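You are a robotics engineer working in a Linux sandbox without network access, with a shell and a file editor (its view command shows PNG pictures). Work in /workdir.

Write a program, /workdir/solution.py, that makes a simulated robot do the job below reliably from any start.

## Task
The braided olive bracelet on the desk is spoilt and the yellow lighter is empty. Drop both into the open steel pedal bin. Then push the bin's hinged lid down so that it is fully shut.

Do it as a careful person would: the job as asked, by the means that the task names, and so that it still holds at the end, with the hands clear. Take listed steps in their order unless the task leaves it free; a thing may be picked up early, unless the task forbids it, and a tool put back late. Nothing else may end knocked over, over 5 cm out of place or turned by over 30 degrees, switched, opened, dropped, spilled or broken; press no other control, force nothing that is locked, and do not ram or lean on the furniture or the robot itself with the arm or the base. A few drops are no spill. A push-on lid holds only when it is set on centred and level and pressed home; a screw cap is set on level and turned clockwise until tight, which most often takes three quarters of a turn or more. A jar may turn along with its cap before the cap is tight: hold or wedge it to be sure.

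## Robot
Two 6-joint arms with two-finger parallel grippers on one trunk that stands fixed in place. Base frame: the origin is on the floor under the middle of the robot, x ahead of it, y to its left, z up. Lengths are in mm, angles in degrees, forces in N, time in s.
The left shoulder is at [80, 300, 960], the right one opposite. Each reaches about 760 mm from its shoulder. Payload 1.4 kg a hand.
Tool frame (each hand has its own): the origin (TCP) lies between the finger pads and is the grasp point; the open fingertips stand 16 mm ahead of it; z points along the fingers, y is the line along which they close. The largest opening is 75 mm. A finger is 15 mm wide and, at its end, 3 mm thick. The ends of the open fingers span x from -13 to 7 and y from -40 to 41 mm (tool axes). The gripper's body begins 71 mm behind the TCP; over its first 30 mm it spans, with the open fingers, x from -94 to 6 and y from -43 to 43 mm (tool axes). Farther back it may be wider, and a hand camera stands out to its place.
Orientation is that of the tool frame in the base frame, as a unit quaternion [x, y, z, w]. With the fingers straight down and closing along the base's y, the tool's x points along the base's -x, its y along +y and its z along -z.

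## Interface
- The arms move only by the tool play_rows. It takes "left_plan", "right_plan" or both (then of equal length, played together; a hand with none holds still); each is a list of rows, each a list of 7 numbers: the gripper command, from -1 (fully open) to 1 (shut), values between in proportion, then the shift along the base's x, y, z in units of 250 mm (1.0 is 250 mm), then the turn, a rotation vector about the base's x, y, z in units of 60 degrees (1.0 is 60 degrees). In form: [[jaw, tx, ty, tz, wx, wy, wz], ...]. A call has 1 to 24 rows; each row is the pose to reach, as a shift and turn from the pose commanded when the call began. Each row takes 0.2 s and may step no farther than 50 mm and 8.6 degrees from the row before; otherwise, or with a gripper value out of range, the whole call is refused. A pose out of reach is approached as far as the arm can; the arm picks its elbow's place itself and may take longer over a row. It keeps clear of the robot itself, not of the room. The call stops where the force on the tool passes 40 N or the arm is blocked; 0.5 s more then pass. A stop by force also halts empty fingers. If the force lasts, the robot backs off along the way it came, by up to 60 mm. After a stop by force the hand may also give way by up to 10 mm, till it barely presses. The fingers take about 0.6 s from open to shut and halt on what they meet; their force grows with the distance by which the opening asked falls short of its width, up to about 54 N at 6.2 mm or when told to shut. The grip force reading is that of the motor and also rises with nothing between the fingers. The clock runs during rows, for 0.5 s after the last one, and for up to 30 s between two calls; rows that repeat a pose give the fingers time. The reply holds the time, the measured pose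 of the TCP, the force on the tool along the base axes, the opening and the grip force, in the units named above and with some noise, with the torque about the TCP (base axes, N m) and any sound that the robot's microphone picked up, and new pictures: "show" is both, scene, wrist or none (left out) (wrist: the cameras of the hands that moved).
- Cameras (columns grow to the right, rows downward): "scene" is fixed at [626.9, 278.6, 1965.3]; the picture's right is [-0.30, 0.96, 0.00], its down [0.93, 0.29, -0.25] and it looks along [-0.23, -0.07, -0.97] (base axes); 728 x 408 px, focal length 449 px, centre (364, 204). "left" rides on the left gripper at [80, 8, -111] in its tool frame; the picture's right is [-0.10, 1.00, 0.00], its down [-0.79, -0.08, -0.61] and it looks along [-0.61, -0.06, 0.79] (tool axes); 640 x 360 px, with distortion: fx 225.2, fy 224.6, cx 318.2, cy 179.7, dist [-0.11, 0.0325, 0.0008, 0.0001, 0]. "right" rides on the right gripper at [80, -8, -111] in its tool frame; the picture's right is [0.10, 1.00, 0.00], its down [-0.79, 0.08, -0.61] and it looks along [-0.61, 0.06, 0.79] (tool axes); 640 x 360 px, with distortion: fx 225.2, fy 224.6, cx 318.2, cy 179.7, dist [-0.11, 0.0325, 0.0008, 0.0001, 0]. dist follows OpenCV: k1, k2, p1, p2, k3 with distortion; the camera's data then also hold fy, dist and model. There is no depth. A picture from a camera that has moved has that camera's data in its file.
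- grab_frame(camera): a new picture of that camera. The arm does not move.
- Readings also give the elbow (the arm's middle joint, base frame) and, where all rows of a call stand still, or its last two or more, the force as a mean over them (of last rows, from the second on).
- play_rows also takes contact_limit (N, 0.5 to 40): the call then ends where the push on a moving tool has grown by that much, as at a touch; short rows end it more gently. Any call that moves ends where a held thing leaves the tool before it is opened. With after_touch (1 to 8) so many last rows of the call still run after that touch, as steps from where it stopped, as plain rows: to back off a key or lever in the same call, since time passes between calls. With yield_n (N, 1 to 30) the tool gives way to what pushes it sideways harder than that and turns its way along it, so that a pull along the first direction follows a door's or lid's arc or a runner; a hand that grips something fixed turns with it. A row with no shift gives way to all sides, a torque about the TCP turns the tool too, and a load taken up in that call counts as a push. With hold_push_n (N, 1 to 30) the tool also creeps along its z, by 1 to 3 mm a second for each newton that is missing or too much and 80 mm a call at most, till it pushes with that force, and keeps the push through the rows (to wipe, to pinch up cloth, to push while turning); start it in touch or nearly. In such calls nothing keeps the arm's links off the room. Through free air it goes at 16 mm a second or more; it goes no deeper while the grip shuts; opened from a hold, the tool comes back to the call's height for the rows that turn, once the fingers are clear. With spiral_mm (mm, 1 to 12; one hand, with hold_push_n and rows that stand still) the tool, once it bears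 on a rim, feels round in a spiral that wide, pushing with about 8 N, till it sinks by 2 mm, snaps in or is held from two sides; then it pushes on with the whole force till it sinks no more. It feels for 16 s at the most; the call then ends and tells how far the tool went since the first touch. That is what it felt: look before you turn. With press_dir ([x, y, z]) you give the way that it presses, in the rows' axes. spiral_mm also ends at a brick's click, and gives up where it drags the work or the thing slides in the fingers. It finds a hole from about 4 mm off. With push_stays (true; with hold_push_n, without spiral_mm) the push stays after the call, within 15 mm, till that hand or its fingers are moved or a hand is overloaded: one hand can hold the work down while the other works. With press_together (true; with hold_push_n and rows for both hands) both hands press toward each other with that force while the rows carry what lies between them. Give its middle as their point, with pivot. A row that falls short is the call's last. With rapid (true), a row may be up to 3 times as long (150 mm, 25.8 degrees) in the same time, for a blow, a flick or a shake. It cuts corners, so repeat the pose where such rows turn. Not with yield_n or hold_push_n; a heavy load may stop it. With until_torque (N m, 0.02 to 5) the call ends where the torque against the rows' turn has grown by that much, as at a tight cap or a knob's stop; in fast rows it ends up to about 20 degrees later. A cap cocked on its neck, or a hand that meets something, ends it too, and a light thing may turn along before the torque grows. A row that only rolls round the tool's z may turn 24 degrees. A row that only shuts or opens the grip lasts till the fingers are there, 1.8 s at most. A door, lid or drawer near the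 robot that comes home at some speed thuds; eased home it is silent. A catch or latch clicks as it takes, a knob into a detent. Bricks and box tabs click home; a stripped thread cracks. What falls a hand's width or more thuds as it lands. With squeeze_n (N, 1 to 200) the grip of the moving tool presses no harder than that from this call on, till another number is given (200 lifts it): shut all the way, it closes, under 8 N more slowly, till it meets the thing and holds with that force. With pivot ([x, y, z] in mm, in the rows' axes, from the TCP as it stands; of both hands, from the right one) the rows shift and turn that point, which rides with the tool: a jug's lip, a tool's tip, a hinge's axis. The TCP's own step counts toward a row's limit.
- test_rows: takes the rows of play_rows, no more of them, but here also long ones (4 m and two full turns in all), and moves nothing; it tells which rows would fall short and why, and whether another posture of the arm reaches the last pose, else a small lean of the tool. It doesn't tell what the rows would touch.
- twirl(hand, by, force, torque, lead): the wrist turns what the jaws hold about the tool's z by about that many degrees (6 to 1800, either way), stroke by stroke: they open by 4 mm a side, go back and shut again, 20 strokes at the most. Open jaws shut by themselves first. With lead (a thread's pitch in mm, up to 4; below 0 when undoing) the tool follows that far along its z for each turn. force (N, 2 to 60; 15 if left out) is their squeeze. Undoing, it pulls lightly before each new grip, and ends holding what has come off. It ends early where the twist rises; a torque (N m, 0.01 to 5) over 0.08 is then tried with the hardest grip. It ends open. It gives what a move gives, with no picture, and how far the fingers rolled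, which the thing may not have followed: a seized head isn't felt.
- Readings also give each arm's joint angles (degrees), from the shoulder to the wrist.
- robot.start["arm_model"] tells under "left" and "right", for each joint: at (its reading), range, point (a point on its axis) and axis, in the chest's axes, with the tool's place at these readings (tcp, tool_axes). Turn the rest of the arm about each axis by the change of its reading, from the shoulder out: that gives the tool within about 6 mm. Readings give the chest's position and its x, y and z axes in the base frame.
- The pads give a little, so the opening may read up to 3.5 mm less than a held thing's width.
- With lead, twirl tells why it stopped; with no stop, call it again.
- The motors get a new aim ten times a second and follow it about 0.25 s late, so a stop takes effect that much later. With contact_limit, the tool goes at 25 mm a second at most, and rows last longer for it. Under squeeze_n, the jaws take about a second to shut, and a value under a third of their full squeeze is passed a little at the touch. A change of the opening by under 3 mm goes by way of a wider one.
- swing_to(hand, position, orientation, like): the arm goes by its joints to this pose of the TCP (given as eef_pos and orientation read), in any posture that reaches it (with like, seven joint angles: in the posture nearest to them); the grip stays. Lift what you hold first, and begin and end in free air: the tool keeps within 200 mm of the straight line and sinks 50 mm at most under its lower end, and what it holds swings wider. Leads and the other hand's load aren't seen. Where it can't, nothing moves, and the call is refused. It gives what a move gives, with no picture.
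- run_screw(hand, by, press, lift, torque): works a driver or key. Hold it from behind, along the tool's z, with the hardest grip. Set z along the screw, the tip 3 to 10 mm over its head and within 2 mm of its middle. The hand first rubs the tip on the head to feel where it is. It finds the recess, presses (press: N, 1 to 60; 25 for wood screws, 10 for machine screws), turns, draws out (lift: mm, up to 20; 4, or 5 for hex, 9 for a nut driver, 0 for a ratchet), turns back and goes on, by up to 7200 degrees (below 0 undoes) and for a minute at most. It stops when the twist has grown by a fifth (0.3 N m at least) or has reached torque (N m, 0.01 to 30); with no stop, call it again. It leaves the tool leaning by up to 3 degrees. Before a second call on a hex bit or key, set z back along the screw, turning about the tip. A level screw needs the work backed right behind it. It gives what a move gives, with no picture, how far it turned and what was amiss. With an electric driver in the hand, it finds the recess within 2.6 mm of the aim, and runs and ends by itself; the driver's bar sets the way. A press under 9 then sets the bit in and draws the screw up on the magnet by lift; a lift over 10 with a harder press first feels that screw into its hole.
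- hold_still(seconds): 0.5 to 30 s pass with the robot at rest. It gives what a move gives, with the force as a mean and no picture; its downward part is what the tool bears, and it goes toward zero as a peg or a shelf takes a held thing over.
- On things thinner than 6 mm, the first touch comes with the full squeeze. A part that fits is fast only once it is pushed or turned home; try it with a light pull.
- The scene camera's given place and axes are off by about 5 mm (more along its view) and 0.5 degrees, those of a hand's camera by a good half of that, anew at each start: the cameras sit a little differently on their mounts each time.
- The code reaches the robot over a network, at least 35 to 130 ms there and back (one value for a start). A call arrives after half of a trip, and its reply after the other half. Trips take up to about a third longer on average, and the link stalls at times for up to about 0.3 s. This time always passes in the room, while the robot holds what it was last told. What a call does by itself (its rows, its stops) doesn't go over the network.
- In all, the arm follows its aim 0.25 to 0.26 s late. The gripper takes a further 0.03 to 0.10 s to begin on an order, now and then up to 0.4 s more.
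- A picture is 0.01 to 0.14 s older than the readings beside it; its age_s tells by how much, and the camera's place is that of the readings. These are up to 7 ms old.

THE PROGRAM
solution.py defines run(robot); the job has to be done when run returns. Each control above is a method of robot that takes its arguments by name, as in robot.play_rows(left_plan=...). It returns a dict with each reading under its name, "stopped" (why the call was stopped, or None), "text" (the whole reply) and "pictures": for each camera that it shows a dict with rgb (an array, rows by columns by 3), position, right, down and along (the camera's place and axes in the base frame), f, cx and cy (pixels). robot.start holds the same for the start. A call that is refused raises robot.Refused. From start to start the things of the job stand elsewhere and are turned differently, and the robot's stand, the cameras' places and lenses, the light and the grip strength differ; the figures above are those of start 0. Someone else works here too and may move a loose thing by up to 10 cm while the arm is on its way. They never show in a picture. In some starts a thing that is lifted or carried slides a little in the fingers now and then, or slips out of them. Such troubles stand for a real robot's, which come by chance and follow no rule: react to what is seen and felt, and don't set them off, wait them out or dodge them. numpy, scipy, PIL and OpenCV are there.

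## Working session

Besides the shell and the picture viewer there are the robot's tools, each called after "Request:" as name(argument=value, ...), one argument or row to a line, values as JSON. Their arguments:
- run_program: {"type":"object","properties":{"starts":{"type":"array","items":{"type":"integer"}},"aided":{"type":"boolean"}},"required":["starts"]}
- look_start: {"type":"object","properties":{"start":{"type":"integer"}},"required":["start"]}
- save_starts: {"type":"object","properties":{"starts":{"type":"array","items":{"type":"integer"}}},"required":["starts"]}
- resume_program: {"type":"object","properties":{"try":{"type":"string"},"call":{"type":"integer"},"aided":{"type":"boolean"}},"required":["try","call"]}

Start 0 reads:
time_s: 0.0
left_eef_pos: [397.5, 300.2, 885.2]
left_orientation: [0.004, 1.0, 0.004, 0.001]
left_contact_force: [-0.2, -0.6, -0.6]
left_moment: [-0.01, -0.02, 0.0]
left_finger_gap: 75.1
left_grip_force: 0.0
left_joint angles: [0.2, 26.7, 0.0, 93.2, 59.9, 90.4, -0.3]
left_elbow: [198.9, 300.1, 1196.0]
right_eef_pos: [394.3, -297.9, 884.5]
right_orientation: [-0.004, 1.0, 0.003, -0.006]
right_contact_force: [0.2, 0.5, -0.4]
right_moment: [0.0, 0.0, 0.01]
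right_finger_gap: 75.1
right_grip_force: 0.0
right_joint angles: [0.2, 26.8, 0.0, 93.4, 60.4, 89.7, -0.2]
right_elbow: [199.0, -298.9, 1196.1]
chest position: [0.1, 0.0, 959.9]
chest axes: [[1.0, 0.0, 0.0], [0.0, 1.0, 0.0], [0.0, 0.0, 1.0]]
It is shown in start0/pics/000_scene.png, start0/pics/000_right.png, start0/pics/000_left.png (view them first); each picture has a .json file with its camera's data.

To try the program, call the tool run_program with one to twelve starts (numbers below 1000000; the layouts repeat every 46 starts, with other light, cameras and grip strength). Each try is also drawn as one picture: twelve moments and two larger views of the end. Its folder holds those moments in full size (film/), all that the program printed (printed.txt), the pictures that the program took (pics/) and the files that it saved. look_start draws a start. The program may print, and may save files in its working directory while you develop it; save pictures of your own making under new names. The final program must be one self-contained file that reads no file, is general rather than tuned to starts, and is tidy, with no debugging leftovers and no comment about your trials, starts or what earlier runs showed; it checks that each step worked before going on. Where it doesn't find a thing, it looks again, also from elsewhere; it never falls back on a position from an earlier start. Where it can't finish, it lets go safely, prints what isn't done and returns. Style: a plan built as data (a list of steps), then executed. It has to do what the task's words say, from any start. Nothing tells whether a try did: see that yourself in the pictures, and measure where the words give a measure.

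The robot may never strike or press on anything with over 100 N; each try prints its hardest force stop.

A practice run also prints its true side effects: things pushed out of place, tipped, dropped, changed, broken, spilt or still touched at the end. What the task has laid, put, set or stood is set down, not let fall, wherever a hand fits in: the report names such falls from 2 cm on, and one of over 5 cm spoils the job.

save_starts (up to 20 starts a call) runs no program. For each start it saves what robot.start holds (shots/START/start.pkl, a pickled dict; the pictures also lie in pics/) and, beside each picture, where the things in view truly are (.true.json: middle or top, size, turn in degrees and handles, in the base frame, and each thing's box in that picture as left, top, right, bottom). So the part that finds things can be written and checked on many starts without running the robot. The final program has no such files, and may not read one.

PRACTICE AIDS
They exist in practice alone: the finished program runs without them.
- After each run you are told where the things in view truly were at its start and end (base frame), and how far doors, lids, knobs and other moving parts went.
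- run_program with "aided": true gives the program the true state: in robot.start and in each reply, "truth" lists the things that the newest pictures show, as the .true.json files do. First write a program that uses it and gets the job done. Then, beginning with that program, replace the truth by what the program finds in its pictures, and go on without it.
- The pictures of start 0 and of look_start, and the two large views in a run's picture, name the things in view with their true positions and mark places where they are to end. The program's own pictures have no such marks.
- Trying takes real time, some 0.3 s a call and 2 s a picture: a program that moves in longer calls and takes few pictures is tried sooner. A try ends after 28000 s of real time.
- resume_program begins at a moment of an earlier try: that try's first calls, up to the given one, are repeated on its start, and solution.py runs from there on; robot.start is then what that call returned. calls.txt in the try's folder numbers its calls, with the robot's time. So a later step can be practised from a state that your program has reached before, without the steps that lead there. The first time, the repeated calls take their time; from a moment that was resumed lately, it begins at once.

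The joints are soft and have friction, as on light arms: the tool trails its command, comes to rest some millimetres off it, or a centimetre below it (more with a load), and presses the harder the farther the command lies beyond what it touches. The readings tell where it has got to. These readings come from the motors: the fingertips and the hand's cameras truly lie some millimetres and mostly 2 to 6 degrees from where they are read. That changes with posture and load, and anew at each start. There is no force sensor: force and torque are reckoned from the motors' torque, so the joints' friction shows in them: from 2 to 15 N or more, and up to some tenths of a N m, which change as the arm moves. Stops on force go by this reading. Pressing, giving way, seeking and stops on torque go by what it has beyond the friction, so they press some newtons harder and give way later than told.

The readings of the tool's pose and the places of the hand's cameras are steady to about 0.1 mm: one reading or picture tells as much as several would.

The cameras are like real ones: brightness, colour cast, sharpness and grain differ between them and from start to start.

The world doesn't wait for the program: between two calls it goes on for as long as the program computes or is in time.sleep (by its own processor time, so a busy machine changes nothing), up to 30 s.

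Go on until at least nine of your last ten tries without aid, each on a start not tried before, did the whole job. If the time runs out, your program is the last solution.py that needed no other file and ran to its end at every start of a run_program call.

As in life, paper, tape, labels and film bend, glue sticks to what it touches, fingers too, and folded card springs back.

```bash
cd /workdir; ls -laR . | head -50; cat start0/pics/*.json; nproc; free -g; python3 -c "import cv2,scipy,numpy,sys;print(cv2.__version__,scipy.__version__,numpy.__version__,sys.version)"; pip list 2>/dev/null
```

```text
.:
total 16
drwxr-xr-x  4 agent agent 4096 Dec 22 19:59 .
drwxr-xr-x 22 root  root  4096 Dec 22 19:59 ..
drwxr-xr-x  2 agent agent 4096 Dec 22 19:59 pics
drwxr-xr-x  3 agent agent 4096 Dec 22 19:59 start0

./pics:
total 8
drwxr-xr-x 2 agent agent 4096 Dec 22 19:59 .
drwxr-xr-x 4 agent agent 4096 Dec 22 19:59 ..

./start0:
total 12
drwxr-xr-x 3 agent agent 4096 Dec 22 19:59 .
drwxr-xr-x 4 agent agent 4096 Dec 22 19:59 ..
drwxr-xr-x 2 agent agent 4096 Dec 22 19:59 pics

./start0/pics:
total 1040
drwxr-xr-x 2 agent agent   4096 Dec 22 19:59 .
drwxr-xr-x 3 agent agent   4096 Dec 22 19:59 ..
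-rw-r--r-- 1 agent agent    272 Jan  1  1970 000_left.json
-rw-r--r-- 1 agent agent 244112 Jan  1  1970 000_left.png
-rw-r--r-- 1 agent agent    272 Jan  1  1970 000_right.json
-rw-r--r-- 1 agent agent 290339 Jan  1  1970 000_right.png
-rw-r--r-- 1 agent agent    195 Jan  1  1970 000_scene.json
-rw-r--r-- 1 agent agent 504131 Jan  1  1970 000_scene.png
{"position": [318.3, 307.0, 996.4], "right": [0.1073, 0.9942, 0.0069], "down": [0.7854, -0.0889, 0.6125], "along": [0.6095, -0.0603, -0.7904], "f": 225.2, "cx": 318.2, "cy": 179.7, "fy": 224.6, "dist": [-0.11, 0.0325, 0.0008, 0.0001, 0], "model": "radial", "age_s": 0.033}{"position": [315.5, -307.0, 996.6], "right": [-0.1044, 0.9945, 0.0073], "down": [0.7943, 0.0789, 0.6023], "along": [0.5985, 0.0687, -0.7981], "f": 225.2, "cx": 318.2, "cy": 179.7, "fy": 224.6, "dist": [-0.11, 0.0325, 0.0008, 0.0001, 0], "model": "radial", "age_s": 0.052}{"position": [626.9, 278.6, 1965.3], "right": [-0.296, 0.9552, 0.0], "down": [0.9259, 0.2869, -0.2456], "along": [-0.2346, -0.0727, -0.9694], "f": 449.0, "cx": 364.0, "cy": 204.0, "age_s": 0.072}2
               total        used        free      shared  buff/cache   available
Mem:               3           0           3           0           0           3
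Swap:              0           0           0
4.12.0 1.16.1 2.3.5 3.13.15 (main, Aug  5 2026, 12:25:43) [GCC 15.3.0]
```

View /workdir/start0/pics/000_scene.png

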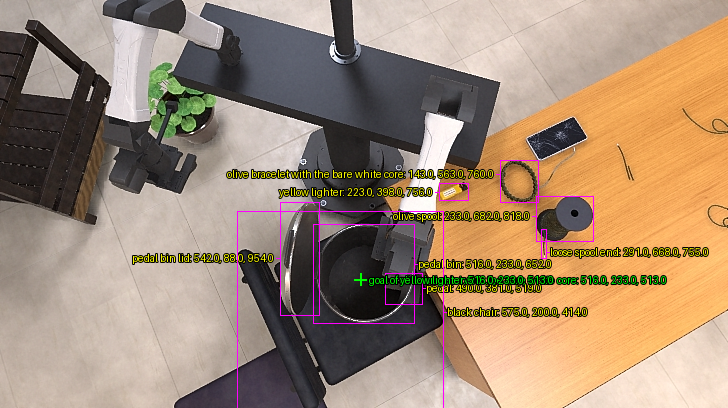

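View /workdir/start0/pics/000_right.png

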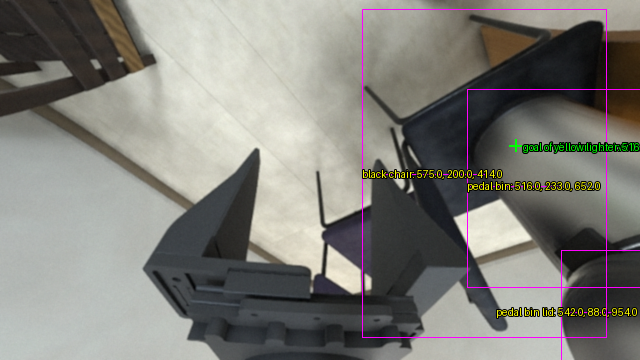

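View /workdir/start0/pics/000_left.png

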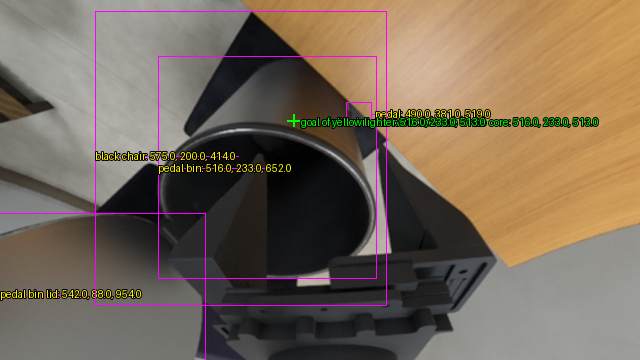

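Request:
save_starts(
  starts=[0,1,2,3,4,5,6,7,8,9,10,11,12,13,14,15,16,17,18,19],
)

```text
shots/0: start.pkl, pics/000_scene.true.json, pics/000_right.true.json, pics/000_left.true.json
shots/1: start.pkl, pics/000_scene.true.json, pics/000_right.true.json, pics/000_left.true.json
shots/2: start.pkl, pics/000_scene.true.json, pics/000_right.true.json, pics/000_left.true.json
shots/3: start.pkl, pics/000_scene.true.json, pics/000_right.true.json, pics/000_left.true.json
shots/4: start.pkl, pics/000_scene.true.json, pics/000_right.true.json, pics/000_left.true.json
shots/5: start.pkl, pics/000_scene.true.json, pics/000_right.true.json, pics/000_left.true.json
shots/6: start.pkl, pics/000_scene.true.json, pics/000_right.true.json, pics/000_left.true.json
shots/7: start.pkl, pics/000_scene.true.json, pics/000_right.true.json, pics/000_left.true.json
shots/8: start.pkl, pics/000_scene.true.json, pics/000_right.true.json, pics/000_left.true.json
shots/9: start.pkl, pics/000_scene.true.json, pics/000_right.true.json, pics/000_left.true.json
shots/10: start.pkl, pics/000_scene.true.json, pics/000_right.true.json, pics/000_left.true.json
shots/11: start.pkl, pics/000_scene.true.json, pics/000_right.true.json, pics/000_left.true.json
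shots/12: start.pkl, pics/000_scene.true.json, pics/000_right.true.json, pics/000_left.true.json
shots/13: start.pkl, pics/000_scene.true.json, pics/000_right.true.json, pics/000_left.true.json
shots/14: start.pkl, pics/000_scene.true.json, pics/000_right.true.json, pics/000_left.true.json
shots/15: start.pkl, pics/000_scene.true.json, pics/000_right.true.json, pics/000_left.true.json
shots/16: start.pkl, pics/000_scene.true.json, pics/000_right.true.json, pics/000_left.true.json
shots/17: start.pkl, pics/000_scene.true.json, pics/000_right.true.json, pics/000_left.true.json
shots/18: start.pkl, pics/000_scene.true.json, pics/000_right.true.json, pics/000_left.true.json
shots/19: start.pkl, pics/000_scene.true.json, pics/000_right.true.json, pics/000_left.true.json
```

```bash
cd /workdir; ls shots/0 shots/0/pics; cat shots/0/pics/000_scene.true.json; echo; python3 -c "
import pickle
d=pickle.load(open('shots/0/start.pkl','rb'))
for k,v in d.items():
    if k=='pictures':
        for c,p in v.items():
            print(c,{a:(b if a!='rgb' else b.shape) for a,b in p.items()})
    else: print(k,v)
"
```

```text
shots/0:
pics
start.pkl

shots/0/pics:
000_left.json
000_left.png
000_left.true.json
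000_right.json
000_right.png
000_right.true.json
000_scene.json
000_scene.png
000_scene.true.json
{"time_s": 0.0, "things": [{"name": "olive bracelet with the bare white core", "centre": [143.0, 563.0, 760.0], "size": [128.0, 106.0, 25.0], "yaw": -137.0, "tilt": 0, "foot_top_z": [748.0, 773.0], "box": [500, 160, 538, 202]}, {"name": "pedal bin", "centre": [516.0, 233.0, 652.0], "size": [250.0, 250.0, 345.0], "yaw": -170.0, "tilt": 0, "foot_top_z": [480.0, 825.0], "box": [313, 224, 414, 323]}, {"name": "yellow lighter", "centre": [223.0, 398.0, 756.0], "size": [80.0, 24.0, 12.0], "yaw": -48.0, "tilt": 0, "foot_top_z": [750.0, 761.0], "box": [439, 183, 468, 200]}, {"name": "pedal bin lid", "centre": [542.0, 88.0, 954.0], "handles": [[542.0, 90.0, 1090.0]], "moves": "turns", "axis": [0.98, 0.17, 0.0], "pivot": [538.0, 110.0, 829.0], "now": 94.0, "shut_open": [0.0, 94.0], "box": [280, 202, 319, 315]}, {"name": "pedal", "centre": [490.0, 381.0, 519.0], "handles": [[490.0, 384.0, 524.0]], "moves": "turns", "axis": [-0.98, -0.17, 0.0], "pivot": [533.0, 140.0, 516.0], "now": -0.0, "shut_open": [0.0, 6.0], "box": [385, 273, 422, 304]}, {"name": "loose spool end", "centre": [291.0, 668.0, 755.0], "corners": [[329.0, 680.0, 752.0], [257.0, 652.0, 763.0], [257.0, 652.0, 763.0], [329.0, 680.0, 752.0]], "top_z": 763.0, "box": [541, 229, 546, 258]}, {"name": "olive spool", "centre": [233.0, 682.0, 818.0], "size": [90.0, 90.0, 136.0], "yaw": -45.0, "tilt": 0, "foot_top_z": [750.0, 886.0], "box": [536, 196, 593, 241]}, {"name": "black chair", "centre": [575.0, 200.0, 414.0], "size": [430.0, 474.0, 831.0], "yaw": -135.0, "tilt": 0, "foot_top_z": [-1.0, 830.0], "box": [237, 211, 443, 408]}]}
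stopped None
text time_s: 0.0
left_eef_pos: [397.5, 300.2, 885.2]
left_orientation: [0.004, 1.0, 0.004, 0.001]
left_contact_force: [-0.2, -0.6, -0.6]
left_moment: [-0.01, -0.02, 0.0]
left_finger_gap: 75.1
left_grip_force: 0.0
left_joint angles: [0.2, 26.7, 0.0, 93.2, 59.9, 90.4, -0.3]
left_elbow: [198.9, 300.1, 1196.0]
right_eef_pos: [394.3, -297.9, 884.5]
right_orientation: [-0.004, 1.0, 0.003, -0.006]
right_contact_force: [0.2, 0.5, -0.4]
right_moment: [0.0, 0.0, 0.01]
right_finger_gap: 75.1
right_grip_force: 0.0
right_joint angles: [0.2, 26.8, 0.0, 93.4, 60.4, 89.7, -0.2]
right_elbow: [199.0, -298.9, 1196.1]
chest position: [0.1, 0.0, 959.9]
chest axes: [[1.0, 0.0, 0.0], [0.0, 1.0, 0.0], [0.0, 0.0, 1.0]]
time_s 0.0
left_eef_pos [397.5, 300.2, 885.2]
left_orientation [0.004, 1.0, 0.004, 0.001]
left_contact_force [-0.2, -0.6, -0.6]
left_moment [-0.01, -0.02, 0.0]
left_finger_gap 75.1
left_grip_force 0.0
left_joint angles [0.2, 26.7, 0.0, 93.2, 59.9, 90.4, -0.3]
left_elbow [198.9, 300.1, 1196.0]
right_eef_pos [394.3, -297.9, 884.5]
right_orientation [-0.004, 1.0, 0.003, -0.006]
right_contact_force [0.2, 0.5, -0.4]
right_moment [0.0, 0.0, 0.01]
right_finger_gap 75.1
right_grip_force 0.0
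right_joint angles [0.2, 26.8, 0.0, 93.4, 60.4, 89.7, -0.2]
right_elbow [199.0, -298.9, 1196.1]
chest position [0.1, 0.0, 959.9]
chest axes [[1.0, 0.0, 0.0], [0.0, 1.0, 0.0], [0.0, 0.0, 1.0]]
scene {'position': array([ 626.9,  278.6, 1965.3]), 'right': array([-0.296 ,  0.9552,  0.    ]), 'down': array([ 0.9259,  0.2869, -0.2456]), 'along': array([-0.2346, -0.0727, -0.9694]), 'f': 449.0, 'cx': 364.0, 'cy': 204.0, 'age_s': 0.072, 'rgb': (408, 728, 3)}
right {'position': array([ 315.5, -307. ,  996.6]), 'right': array([-0.1044,  0.9945,  0.0073]), 'down': array([0.7943, 0.0789, 0.6023]), 'along': array([ 0.5985,  0.0687, -0.7981]), 'f': 225.2, 'cx': 318.2, 'cy': 179.7, 'fy': 224.6, 'dist': array([-1.10e-01,  3.25e-02,  8.00e-04,  1.00e-04,  0.00e+00]), 'model': 'radial', 'age_s': 0.052, 'rgb': (360, 640, 3)}
left {'position': array([318.3, 307. , 996.4]), 'right': array([0.1073, 0.9942, 0.0069]), 'down': array([ 0.7854, -0.0889,  0.6125]), 'along': array([ 0.6095, -0.0603, -0.7904]), 'f': 225.2, 'cx': 318.2, 'cy': 179.7, 'fy': 224.6, 'dist': array([-1.10e-01,  3.25e-02,  8.00e-04,  1.00e-04,  0.00e+00]), 'model': 'radial', 'age_s': 0.033, 'rgb': (360, 640, 3)}
arm_model {'left': {'at': [0.17, 26.72, 0.0, 93.2, 59.94, 90.37, -0.33], 'range': [[-148.0, 173.0], [-88.0, 118.0], [0.0, 0.0], [2.0, 175.0], [-88.0, 88.0], [2.0, 178.0], [-118.0, 118.0]], 'point': [[60.0, 300.0, -40.9], [80.0, 299.9, 0.0], [80.0, 299.9, 0.0], [198.7, 299.6, 235.8], [441.0, 298.8, 165.6], [480.6, 298.7, 91.7], [441.2, 299.1, 56.3]], 'axis': [[0.0, 0.0, -1.0], [0.003, 1.0, 0.0], [0.0, 0.0, 0.0], [0.003, 1.0, 0.0], [0.003, 1.0, 0.0], [1.0, -0.003, 0.0024], [-0.0024, -0.0065, 1.0]], 'slides': [False, False, False, False, False, False, False], 'tcp': [397.5, 300.3, -74.8], 'tool_axes': [[-1.0, 0.0087, -0.0023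], [0.0087, 0.9999, 0.0065], [0.0024, 0.0065, -1.0]]}, 'right': {'at': [0.22, 26.84, 0.0, 93.39, 60.45, 89.67, -0.23], 'range': [[-148.0, 173.0], [-88.0, 118.0], [0.0, 0.0], [2.0, 175.0], [-88.0, 88.0], [2.0, 178.0], [-118.0, 118.0]], 'point': [[60.0, -300.0, -40.9], [80.0, -299.9, 0.0], [80.0, -299.9, 0.0], [199.2, -299.4, 235.6], [441.1, -298.5, 164.1], [479.7, -298.4, 89.6], [439.8, -298.3, 54.8]], 'axis': [[0.0, 0.0, 1.0], [-0.0038, 1.0, 0.0], [0.0, 0.0, 0.0], [-0.0038, 1.0, 0.0], [-0.0038, 1.0, 0.0], [-0.9999, -0.0038, 0.0118], [-0.0118, 0.0057, -0.9999]], 'slides': [False, False, False, False, False, False, False], 'tcp': [394.3, -297.9, -75.7], 'tool_axes': [[-0.9999, -0.0079, 0.0118], [-0.0078, 1.0, 0.0058], [-0.0118, 0.0057, -0.9999]]}}
```

Request:
save_starts(
  starts=[20,21,22,23,24,25,26,27,28,29,30,31,32,33,34,35,36,37,38,39],
)

```text
shots/20: start.pkl, pics/000_scene.true.json, pics/000_right.true.json, pics/000_left.true.json
shots/21: start.pkl, pics/000_scene.true.json, pics/000_right.true.json, pics/000_left.true.json
shots/22: start.pkl, pics/000_scene.true.json, pics/000_right.true.json, pics/000_left.true.json
shots/23: start.pkl, pics/000_scene.true.json, pics/000_right.true.json, pics/000_left.true.json
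shots/24: start.pkl, pics/000_scene.true.json, pics/000_right.true.json, pics/000_left.true.json
shots/25: start.pkl, pics/000_scene.true.json, pics/000_right.true.json, pics/000_left.true.json
shots/26: start.pkl, pics/000_scene.true.json, pics/000_right.true.json, pics/000_left.true.json
shots/27: start.pkl, pics/000_scene.true.json, pics/000_right.true.json, pics/000_left.true.json
shots/28: start.pkl, pics/000_scene.true.json, pics/000_right.true.json, pics/000_left.true.json
shots/29: start.pkl, pics/000_scene.true.json, pics/000_right.true.json, pics/000_left.true.json
shots/30: start.pkl, pics/000_scene.true.json, pics/000_right.true.json, pics/000_left.true.json
shots/31: start.pkl, pics/000_scene.true.json, pics/000_right.true.json, pics/000_left.true.json
shots/32: start.pkl, pics/000_scene.true.json, pics/000_right.true.json, pics/000_left.true.json
shots/33: start.pkl, pics/000_scene.true.json, pics/000_right.true.json, pics/000_left.true.json
shots/34: start.pkl, pics/000_scene.true.json, pics/000_right.true.json, pics/000_left.true.json
shots/35: start.pkl, pics/000_scene.true.json, pics/000_right.true.json, pics/000_left.true.json
shots/36: start.pkl, pics/000_scene.true.json, pics/000_right.true.json, pics/000_left.true.json
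shots/37: start.pkl, pics/000_scene.true.json, pics/000_right.true.json, pics/000_left.true.json
shots/38: start.pkl, pics/000_scene.true.json, pics/000_right.true.json, pics/000_left.true.json
shots/39: start.pkl, pics/000_scene.true.json, pics/000_right.true.json, pics/000_left.true.json
```

```bash
cd /workdir; mkdir -p dev view; cat > dev/common.py <<'E'
import pickle, json, numpy as np, cv2, glob, os
def load(s):
    d=pickle.load(open(f'/workdir/shots/{s}/start.pkl','rb'))
    t={}
    for c in ('scene','left','right'):
        for th in json.load(open(f'/workdir/shots/{s}/pics/000_{c}.true.json'))['things']:
            t.setdefault(th['name'],th)
    return d,t
def starts(): return sorted(int(os.path.basename(p)) for p in glob.glob('/workdir/shots/*'))
def sheet(ims,cols,fn):
    h=max(i.shape[0] for i in ims); w=max(i.shape[1] for i in ims)
    rows=(len(ims)+cols-1)//cols
    S=np.zeros((rows*h,cols*w,3),np.uint8)
    for k,i in enumerate(ims):
        S[k//cols*h:k//cols*h+i.shape[0],k%cols*w:k%cols*w+i.shape[1]]=i
    cv2.imwrite(fn,S[...,::-1])
def lab(im,t):
    im=np.ascontiguousarray(im).copy(); cv2.putText(im,str(t),(5,20),0,0.7,(255,0,0),2); return im
E
cd dev; python3 -c "
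from common import *
for s in range(20):
    d,t=load(s)
    print(s, d['pictures']['scene']['position'], d['left_eef_pos'],d['right_eef_pos'],d['chest position'])
    for n,th in t.items():
        print('   ',n,th['centre'],th.get('size',''),th.get('yaw',''),th.get('foot_top_z',''),th.get('pivot',''),th.get('axis',''),th.get('now',''))
for k in range(0,18,6):
    sheet([lab(load(s)[0]['pictures']['scene']['rgb'],s) for s in range(k,k+6)],2,f'/workdir/view/s{k}.png')
"
```

```text
0 [ 626.9  278.6 1965.3] [397.5, 300.2, 885.2] [394.3, -297.9, 884.5] [0.1, 0.0, 959.9]
    olive bracelet with the bare white core [143.0, 563.0, 760.0] [128.0, 106.0, 25.0] -137.0 [748.0, 773.0]   
    pedal bin [516.0, 233.0, 652.0] [250.0, 250.0, 345.0] -170.0 [480.0, 825.0]   
    yellow lighter [223.0, 398.0, 756.0] [80.0, 24.0, 12.0] -48.0 [750.0, 761.0]   
    pedal bin lid [542.0, 88.0, 954.0]    [538.0, 110.0, 829.0] [0.98, 0.17, 0.0] 94.0
    pedal [490.0, 381.0, 519.0]    [533.0, 140.0, 516.0] [-0.98, -0.17, 0.0] -0.0
    loose spool end [291.0, 668.0, 755.0]      
    olive spool [233.0, 682.0, 818.0] [90.0, 90.0, 136.0] -45.0 [750.0, 886.0]   
    black chair [575.0, 200.0, 414.0] [430.0, 474.0, 831.0] -135.0 [-1.0, 830.0]   
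1 [ 340.3  204.5 2021.4] [345.6, 516.1, 890.2] [293.3, -377.5, 884.6] [0.0, -0.2, 959.8]
    olive bracelet with the bare white core [614.0, 458.0, 760.0] [128.0, 106.0, 25.0] -37.0 [748.0, 773.0]   
    pedal bin [530.0, -200.0, 652.0] [250.0, 250.0, 345.0] 145.0 [480.0, 825.0]   
    yellow lighter [654.0, 61.0, 756.0] [80.0, 24.0, 12.0] 55.0 [750.0, 761.0]   
    pedal bin lid [445.0, -321.0, 954.0]    [458.0, -303.0, 829.0] [0.82, -0.57, 0.0] 94.0
    cracked phone [441.0, 465.0, 754.0] [163.0, 79.0, 9.0] -92.0 [750.0, 759.0]   
    bracelet tail [513.0, 477.0, 752.0]      
    cord offcut [587.0, 597.0, 752.0]      
    olive spool [647.0, 317.0, 818.0] [90.0, 90.0, 136.0] -90.0 [750.0, 886.0]   
    loose spool end [678.0, 267.0, 755.0]      
2 [ 685.   176.  1921.8] [332.4, 530.7, 889.4] [378.8, -409.8, 885.9] [-0.1, -0.1, 960.1]
    olive bracelet with the bare white core [494.0, 397.0, 760.0] [128.0, 106.0, 25.0] -90.0 [748.0, 773.0]   
    pedal bin [480.0, -150.0, 652.0] [250.0, 250.0, 345.0] 145.0 [480.0, 825.0]   
    yellow lighter [341.0, 133.0, 756.0] [80.0, 24.0, 12.0] -159.0 [750.0, 761.0]   
    pedal bin lid [395.0, -271.0, 954.0]    [408.0, -253.0, 829.0] [0.82, -0.57, 0.0] 94.0
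    cracked phone [391.0, 515.0, 754.0] [163.0, 79.0, 9.0] -92.0 [750.0, 759.0]   
    bracelet tail [453.0, 515.0, 752.0]      
    olive spool [597.0, 367.0, 818.0] [90.0, 90.0, 136.0] -90.0 [750.0, 886.0]   
    loose spool end [628.0, 317.0, 755.0]      
    lighter button [372.0, 151.0, 755.0]     [-0.94, -0.35, 0.0] -0.0
    black chair [498.0, -215.0, 414.0] [430.0, 474.0, 831.0] -180.0 [-1.0, 830.0]   
3 [ 209.9  -37.  1941.9] [398.6, 300.3, 885.6] [294.0, -376.9, 884.7] [0.1, -0.2, 960.0]
    olive bracelet with the bare white core [465.0, 303.0, 760.0] [128.0, 106.0, 25.0] 174.0 [748.0, 773.0]   
    pedal bin [530.0, -200.0, 652.0] [250.0, 250.0, 345.0] 145.0 [480.0, 825.0]   
    yellow lighter [654.0, 141.0, 756.0] [80.0, 24.0, 12.0] -29.0 [750.0, 761.0]   
    pedal bin lid [446.0, -321.0, 954.0]    [458.0, -303.0, 829.0] [0.82, -0.57, 0.0] 93.6
    bracelet tail [507.0, 414.0, 752.0]      
    cracked phone [441.0, 465.0, 754.0] [163.0, 79.0, 9.0] -92.0 [750.0, 759.0]   
    olive spool [647.0, 317.0, 818.0] [90.0, 90.0, 136.0] -90.0 [750.0, 886.0]   
    lighter button [619.0, 153.0, 755.0]     [0.88, -0.48, 0.0] -0.0
    loose spool end [678.0, 267.0, 755.0]      
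    cord offcut [587.0, 597.0, 752.0]      
4 [ 713.   366.3 2225.1] [396.9, 299.4, 885.3] [378.3, -409.8, 884.0] [-0.1, -0.1, 959.9]
    olive bracelet with the bare white core [475.0, 343.0, 760.0] [128.0, 106.0, 25.0] -6.0 [748.0, 773.0]   
    pedal bin [530.0, -150.0, 652.0] [250.0, 250.0, 345.0] 145.0 [480.0, 825.0]   
    yellow lighter [561.0, 154.0, 756.0] [80.0, 24.0, 12.0] -155.0 [750.0, 761.0]   
    pedal bin lid [445.0, -271.0, 954.0]    [458.0, -253.0, 829.0] [0.82, -0.57, 0.0] 94.0
    bracelet tail [365.0, 314.0, 736.0]      
    cracked phone [441.0, 515.0, 754.0] [163.0, 79.0, 9.0] -92.0 [750.0, 759.0]   
    lighter button [591.0, 175.0, 755.0]     [-0.91, -0.42, 0.0] -0.0
    olive spool [647.0, 367.0, 818.0] [90.0, 90.0, 136.0] -90.0 [750.0, 886.0]   
    loose spool end [678.0, 317.0, 755.0]      
    cord offcut [587.0, 647.0, 752.0]      
    black chair [548.0, -215.0, 414.0] [430.0, 474.0, 831.0] -180.0 [-1.0, 830.0]   
5 [  95.2  211.6 1945.8] [306.6, 300.1, 885.4] [398.1, -300.7, 884.7] [-0.0, -0.1, 960.0]
    olive bracelet with the bare white core [281.0, 277.0, 760.0] [128.0, 106.0, 25.0] -45.0 [748.0, 773.0]   
    pedal bin [658.0, -120.0, 652.0] [250.0, 250.0, 345.0] -170.0 [480.0, 825.0]   
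    yellow lighter [308.0, 128.0, 756.0] [80.0, 24.0, 12.0] -148.0 [750.0, 761.0]   
    pedal bin lid [684.0, -266.0, 954.0]    [680.0, -243.0, 829.0] [0.98, 0.17, 0.0] 94.0
    olive spool [375.0, 328.0, 818.0] [90.0, 90.0, 136.0] -45.0 [750.0, 886.0]   
    bracelet tail [168.0, 330.0, 752.0]      
    lighter button [335.0, 152.0, 755.0]     [-0.85, -0.53, 0.0] -0.0
    cracked phone [125.0, 287.0, 754.0] [163.0, 79.0, 9.0] -47.0 [750.0, 759.0]   
    cord offcut [134.0, 484.0, 752.0]      
6 [ 816.8  294.3 1945.5] [335.1, 527.6, 888.1] [306.1, -300.5, 884.2] [-0.0, -0.1, 960.3]
    olive bracelet with the bare white core [594.0, 397.0, 760.0] [128.0, 106.0, 25.0] -90.0 [748.0, 773.0]   
    pedal bin [580.0, -150.0, 652.0] [250.0, 250.0, 345.0] 145.0 [480.0, 825.0]   
    yellow lighter [554.0, 94.0, 756.0] [80.0, 24.0, 12.0] -48.0 [750.0, 761.0]   
    pedal bin lid [495.0, -271.0, 954.0]    [508.0, -253.0, 829.0] [0.82, -0.57, 0.0] 94.0
    cracked phone [491.0, 515.0, 754.0] [163.0, 79.0, 9.0] -92.0 [750.0, 759.0]   
    bracelet tail [553.0, 515.0, 752.0]      
    cord offcut [637.0, 647.0, 752.0]      
    olive spool [697.0, 367.0, 818.0] [90.0, 90.0, 136.0] -90.0 [750.0, 886.0]   
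7 [ 567.1  -60.3 1939.9] [399.2, 297.6, 886.5] [380.0, -409.9, 885.8] [0.1, -0.0, 960.0]
    olive bracelet with the bare white core [461.0, 341.0, 760.0] [128.0, 106.0, 25.0] -8.0 [748.0, 773.0]   
    pedal bin [480.0, -150.0, 652.0] [250.0, 250.0, 345.0] 145.0 [480.0, 825.0]   
    yellow lighter [568.0, 133.0, 756.0] [80.0, 24.0, 12.0] 116.0 [750.0, 761.0]   
    pedal bin lid [395.0, -271.0, 954.0]    [408.0, -253.0, 829.0] [0.82, -0.57, 0.0] 93.9
    bracelet tail [340.0, 316.0, 748.0]      
    olive spool [597.0, 367.0, 818.0] [90.0, 90.0, 136.0] -90.0 [750.0, 886.0]   
    cracked phone [391.0, 515.0, 754.0] [163.0, 79.0, 9.0] -92.0 [750.0, 759.0]   
    loose spool end [628.0, 317.0, 755.0]      
    cord offcut [537.0, 647.0, 752.0]      
    black chair [498.0, -215.0, 414.0] [430.0, 474.0, 831.0] -180.0 [-1.0, 830.0]   
8 [ 893.2  124.9 1955.3] [318.3, 545.5, 887.0] [306.3, -299.8, 884.3] [0.0, 0.0, 960.1]
    olive bracelet with the bare white core [641.0, 508.0, 760.0] [128.0, 106.0, 25.0] -14.0 [748.0, 773.0]   
    pedal bin [580.0, -150.0, 652.0] [250.0, 250.0, 345.0] 145.0 [480.0, 825.0]   
    yellow lighter [457.0, 219.0, 756.0] [80.0, 24.0, 12.0] -158.0 [750.0, 761.0]   
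    pedal bin lid [495.0, -271.0, 954.0]    [508.0, -253.0, 829.0] [0.82, -0.57, 0.0] 94.0
    cracked phone [491.0, 515.0, 754.0] [163.0, 79.0, 9.0] -92.0 [750.0, 759.0]   
    bracelet tail [558.0, 523.0, 752.0]      
    cord offcut [637.0, 647.0, 752.0]      
    lighter button [488.0, 238.0, 755.0]     [-0.93, -0.37, 0.0] -0.0
    olive spool [697.0, 367.0, 818.0] [90.0, 90.0, 136.0] -90.0 [750.0, 886.0]   
9 [ 712.5  306.9 1953.1] [351.4, 505.8, 889.9] [292.3, -378.1, 884.2] [0.1, 0.0, 960.2]
    olive bracelet with the bare white core [544.0, 347.0, 760.0] [128.0, 106.0, 25.0] -90.0 [748.0, 773.0]   
    pedal bin [530.0, -200.0, 652.0] [250.0, 250.0, 345.0] 145.0 [480.0, 825.0]   
    yellow lighter [420.0, 90.0, 756.0] [80.0, 24.0, 12.0] -103.0 [750.0, 761.0]   
    pedal bin lid [445.0, -321.0, 954.0]    [458.0, -303.0, 829.0] [0.82, -0.57, 0.0] 94.0
    cracked phone [441.0, 465.0, 754.0] [163.0, 79.0, 9.0] -92.0 [750.0, 759.0]   
    bracelet tail [503.0, 465.0, 752.0]      
    olive spool [647.0, 317.0, 818.0] [90.0, 90.0, 136.0] -90.0 [750.0, 886.0]   
    lighter button [422.0, 127.0, 755.0]     [-0.22, -0.97, 0.0] -0.0
    loose spool end [678.0, 267.0, 755.0]      
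10 [ 811.5  458.  2284.9] [343.3, 519.0, 887.7] [293.4, -376.0, 884.4] [0.1, -0.0, 959.9]
    olive bracelet with the bare white core [576.0, 478.0, 760.0] [128.0, 106.0, 25.0] 82.0 [748.0, 773.0]   
    pedal bin [530.0, -200.0, 652.0] [250.0, 250.0, 345.0] 145.0 [480.0, 825.0]   
    yellow lighter [393.0, 93.0, 756.0] [80.0, 24.0, 12.0] 135.0 [750.0, 761.0]   
    pedal bin lid [445.0, -321.0, 954.0]    [458.0, -303.0, 829.0] [0.82, -0.57, 0.0] 94.0
    cracked phone [441.0, 465.0, 754.0] [163.0, 79.0, 9.0] -92.0 [750.0, 759.0]   
    cord offcut [587.0, 597.0, 752.0]      
    bracelet tail [601.0, 356.0, 752.0]      
    olive spool [647.0, 317.0, 818.0] [90.0, 90.0, 136.0] -90.0 [750.0, 886.0]   
    loose spool end [678.0, 267.0, 755.0]      
11 [ 305.   159.8 2019.6] [342.1, 518.7, 894.0] [293.9, -376.2, 884.3] [0.1, 0.0, 960.1]
    olive bracelet with the bare white core [544.0, 347.0, 760.0] [128.0, 106.0, 25.0] -90.0 [748.0, 773.0]   
    pedal bin [530.0, -200.0, 652.0] [250.0, 250.0, 345.0] 145.0 [480.0, 825.0]   
    yellow lighter [526.0, 230.0, 756.0] [80.0, 24.0, 12.0] 130.0 [750.0, 761.0]   
    pedal bin lid [446.0, -320.0, 954.0]    [458.0, -303.0, 829.0] [0.82, -0.57, 0.0] 93.2
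    cracked phone [441.0, 465.0, 754.0] [163.0, 79.0, 9.0] -92.0 [750.0, 759.0]   
    bracelet tail [503.0, 465.0, 752.0]      
    cord offcut [587.0, 597.0, 752.0]      
    olive spool [647.0, 317.0, 818.0] [90.0, 90.0, 136.0] -90.0 [750.0, 886.0]   
    loose spool end [678.0, 267.0, 755.0]      
12 [ 598.4  331.3 1926.4] [333.1, 530.5, 887.9] [379.1, -409.3, 884.2] [-0.0, -0.1, 960.1]
    olive bracelet with the bare white core [544.0, 397.0, 760.0] [128.0, 106.0, 25.0] -90.0 [748.0, 773.0]   
    pedal bin [530.0, -150.0, 652.0] [250.0, 250.0, 345.0] 145.0 [480.0, 825.0]   
    yellow lighter [395.0, 118.0, 756.0] [80.0, 24.0, 12.0] 92.0 [750.0, 761.0]   
    pedal bin lid [445.0, -271.0, 954.0]    [458.0, -253.0, 829.0] [0.82, -0.57, 0.0] 94.0
    cracked phone [441.0, 515.0, 754.0] [163.0, 79.0, 9.0] -92.0 [750.0, 759.0]   
    bracelet tail [503.0, 515.0, 752.0]      
    olive spool [647.0, 367.0, 818.0] [90.0, 90.0, 136.0] -90.0 [750.0, 886.0]   
    black chair [548.0, -215.0, 414.0] [430.0, 474.0, 831.0] -180.0 [-1.0, 830.0]   
13 [ 507.1  398.9 1934.8] [333.7, 529.8, 886.9] [379.3, -409.5, 884.2] [0.1, -0.2, 960.0]
    olive bracelet with the bare white core [544.0, 397.0, 760.0] [128.0, 106.0, 25.0] -90.0 [748.0, 773.0]   
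    pedal bin [530.0, -150.0, 652.0] [250.0, 250.0, 345.0] 145.0 [480.0, 825.0]   
    yellow lighter [640.0, 115.0, 756.0] [80.0, 24.0, 12.0] -105.0 [750.0, 761.0]   
    pedal bin lid [445.0, -271.0, 954.0]    [458.0, -253.0, 829.0] [0.82, -0.57, 0.0] 94.0
    cracked phone [441.0, 515.0, 754.0] [163.0, 79.0, 9.0] -92.0 [750.0, 759.0]   
    bracelet tail [503.0, 515.0, 752.0]      
    olive spool [647.0, 367.0, 818.0] [90.0, 90.0, 136.0] -90.0 [750.0, 886.0]   
    black chair [548.0, -215.0, 414.0] [430.0, 474.0, 831.0] -180.0 [-1.0, 830.0]   
14 [ 541.    13.3 2014.8] [350.8, 508.5, 887.5] [292.0, -377.2, 884.5] [0.0, -0.0, 960.1]
    olive bracelet with the bare white core [560.0, 449.0, 760.0] [128.0, 106.0, 25.0] 92.0 [748.0, 773.0]   
    pedal bin [530.0, -200.0, 652.0] [250.0, 250.0, 345.0] 145.0 [480.0, 825.0]   
    yellow lighter [495.0, 14.0, 756.0] [80.0, 24.0, 12.0] -156.0 [750.0, 761.0]   
    pedal bin lid [445.0, -321.0, 954.0]    [458.0, -303.0, 829.0] [0.82, -0.57, 0.0] 94.0
    cracked phone [441.0, 465.0, 754.0] [163.0, 79.0, 9.0] -92.0 [750.0, 759.0]   
    cord offcut [587.0, 597.0, 752.0]      
    bracelet tail [605.0, 333.0, 753.0]      
    olive spool [647.0, 317.0, 818.0] [90.0, 90.0, 136.0] -90.0 [750.0, 886.0]   
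    loose spool end [678.0, 267.0, 755.0]      
15 [ 665.2  422.1 1948.3] [348.2, 511.7, 886.5] [293.4, -377.9, 884.2] [0.0, -0.0, 959.9]
    olive bracelet with the bare white core [634.0, 455.0, 760.0] [128.0, 106.0, 25.0] -150.0 [748.0, 773.0]   
    pedal bin [530.0, -200.0, 652.0] [250.0, 250.0, 345.0] 145.0 [480.0, 825.0]   
    yellow lighter [614.0, 32.0, 756.0] [80.0, 24.0, 12.0] 110.0 [750.0, 761.0]   
    pedal bin lid [445.0, -321.0, 954.0]    [458.0, -303.0, 829.0] [0.82, -0.57, 0.0] 94.0
    cracked phone [441.0, 465.0, 754.0] [163.0, 79.0, 9.0] -92.0 [750.0, 759.0]   
    cord offcut [587.0, 597.0, 752.0]      
    olive spool [647.0, 317.0, 818.0] [90.0, 90.0, 136.0] -90.0 [750.0, 886.0]   
    bracelet tail [714.0, 550.0, 752.0]      
    loose spool end [678.0, 267.0, 755.0]      
16 [ 833.5  315.2 1938.7] [333.9, 528.8, 887.6] [306.5, -299.6, 884.8] [0.1, -0.1, 960.0]
    olive bracelet with the bare white core [594.0, 397.0, 760.0] [128.0, 106.0, 25.0] -90.0 [748.0, 773.0]   
    pedal bin [580.0, -150.0, 652.0] [250.0, 250.0, 345.0] 145.0 [480.0, 825.0]   
    yellow lighter [554.0, 102.0, 756.0] [80.0, 24.0, 12.0] 53.0 [750.0, 761.0]   
    pedal bin lid [495.0, -271.0, 954.0]    [508.0, -253.0, 829.0] [0.82, -0.57, 0.0] 94.0
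    cracked phone [491.0, 515.0, 754.0] [163.0, 79.0, 9.0] -92.0 [750.0, 759.0]   
    bracelet tail [553.0, 515.0, 752.0]      
    olive spool [697.0, 367.0, 818.0] [90.0, 90.0, 136.0] -90.0 [750.0, 886.0]   
17 [ 699.   -54.3 1926. ] [399.6, 299.6, 885.1] [375.4, -407.5, 883.8] [0.0, -0.0, 959.9]
    olive bracelet with the bare white core [471.0, 362.0, 760.0] [128.0, 106.0, 25.0] 2.0 [748.0, 773.0]   
    pedal bin [530.0, -150.0, 652.0] [250.0, 250.0, 345.0] 145.0 [480.0, 825.0]   
    yellow lighter [645.0, 141.0, 756.0] [80.0, 24.0, 12.0] 35.0 [750.0, 761.0]   
    pedal bin lid [445.0, -271.0, 954.0]    [458.0, -253.0, 829.0] [0.82, -0.57, 0.0] 94.0
    bracelet tail [366.0, 318.0, 736.0]      
    cracked phone [441.0, 515.0, 754.0] [163.0, 79.0, 9.0] -92.0 [750.0, 759.0]   
    olive spool [647.0, 367.0, 818.0] [90.0, 90.0, 136.0] -90.0 [750.0, 886.0]   
    loose spool end [678.0, 317.0, 755.0]      
    cord offcut [587.0, 647.0, 752.0]      
    black chair [548.0, -215.0, 414.0] [430.0, 474.0, 831.0] -180.0 [-1.0, 830.0]   
18 [ 841.4   46.1 1935.8] [352.1, 507.6, 888.1] [292.8, -375.8, 884.5] [-0.1, -0.0, 959.9]
    olive bracelet with the bare white core [544.0, 347.0, 760.0] [128.0, 106.0, 25.0] -90.0 [748.0, 773.0]   
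    pedal bin [530.0, -200.0, 652.0] [250.0, 250.0, 345.0] 145.0 [480.0, 825.0]   
    yellow lighter [641.0, 82.0, 756.0] [80.0, 24.0, 12.0] -132.0 [750.0, 761.0]   
    pedal bin lid [445.0, -321.0, 954.0]    [458.0, -303.0, 829.0] [0.82, -0.57, 0.0] 94.0
    cracked phone [441.0, 465.0, 754.0] [163.0, 79.0, 9.0] -92.0 [750.0, 759.0]   
    bracelet tail [503.0, 465.0, 752.0]      
    cord offcut [587.0, 597.0, 752.0]      
    olive spool [647.0, 317.0, 818.0] [90.0, 90.0, 136.0] -90.0 [750.0, 886.0]   
    loose spool end [678.0, 267.0, 755.0]      
19 [ 288.4   97.2 1996.2] [336.3, 527.1, 887.4] [306.0, -300.1, 884.3] [0.1, 0.2, 960.0]
    olive bracelet with the bare white core [568.0, 340.0, 760.0] [128.0, 106.0, 25.0] 93.0 [748.0, 773.0]   
    pedal bin [580.0, -150.0, 652.0] [250.0, 250.0, 345.0] 145.0 [480.0, 825.0]   
    yellow lighter [682.0, 122.0, 756.0] [80.0, 24.0, 12.0] 114.0 [750.0, 761.0]   
    pedal bin lid [495.0, -271.0, 954.0]    [508.0, -253.0, 829.0] [0.82, -0.57, 0.0] 94.0
    cracked phone [491.0, 515.0, 754.0] [163.0, 79.0, 9.0] -92.0 [750.0, 759.0]   
    cord offcut [637.0, 647.0, 752.0]      
    olive spool [697.0, 367.0, 818.0] [90.0, 90.0, 136.0] -90.0 [750.0, 886.0]   
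    bracelet tail [616.0, 225.0, 752.0]      
```

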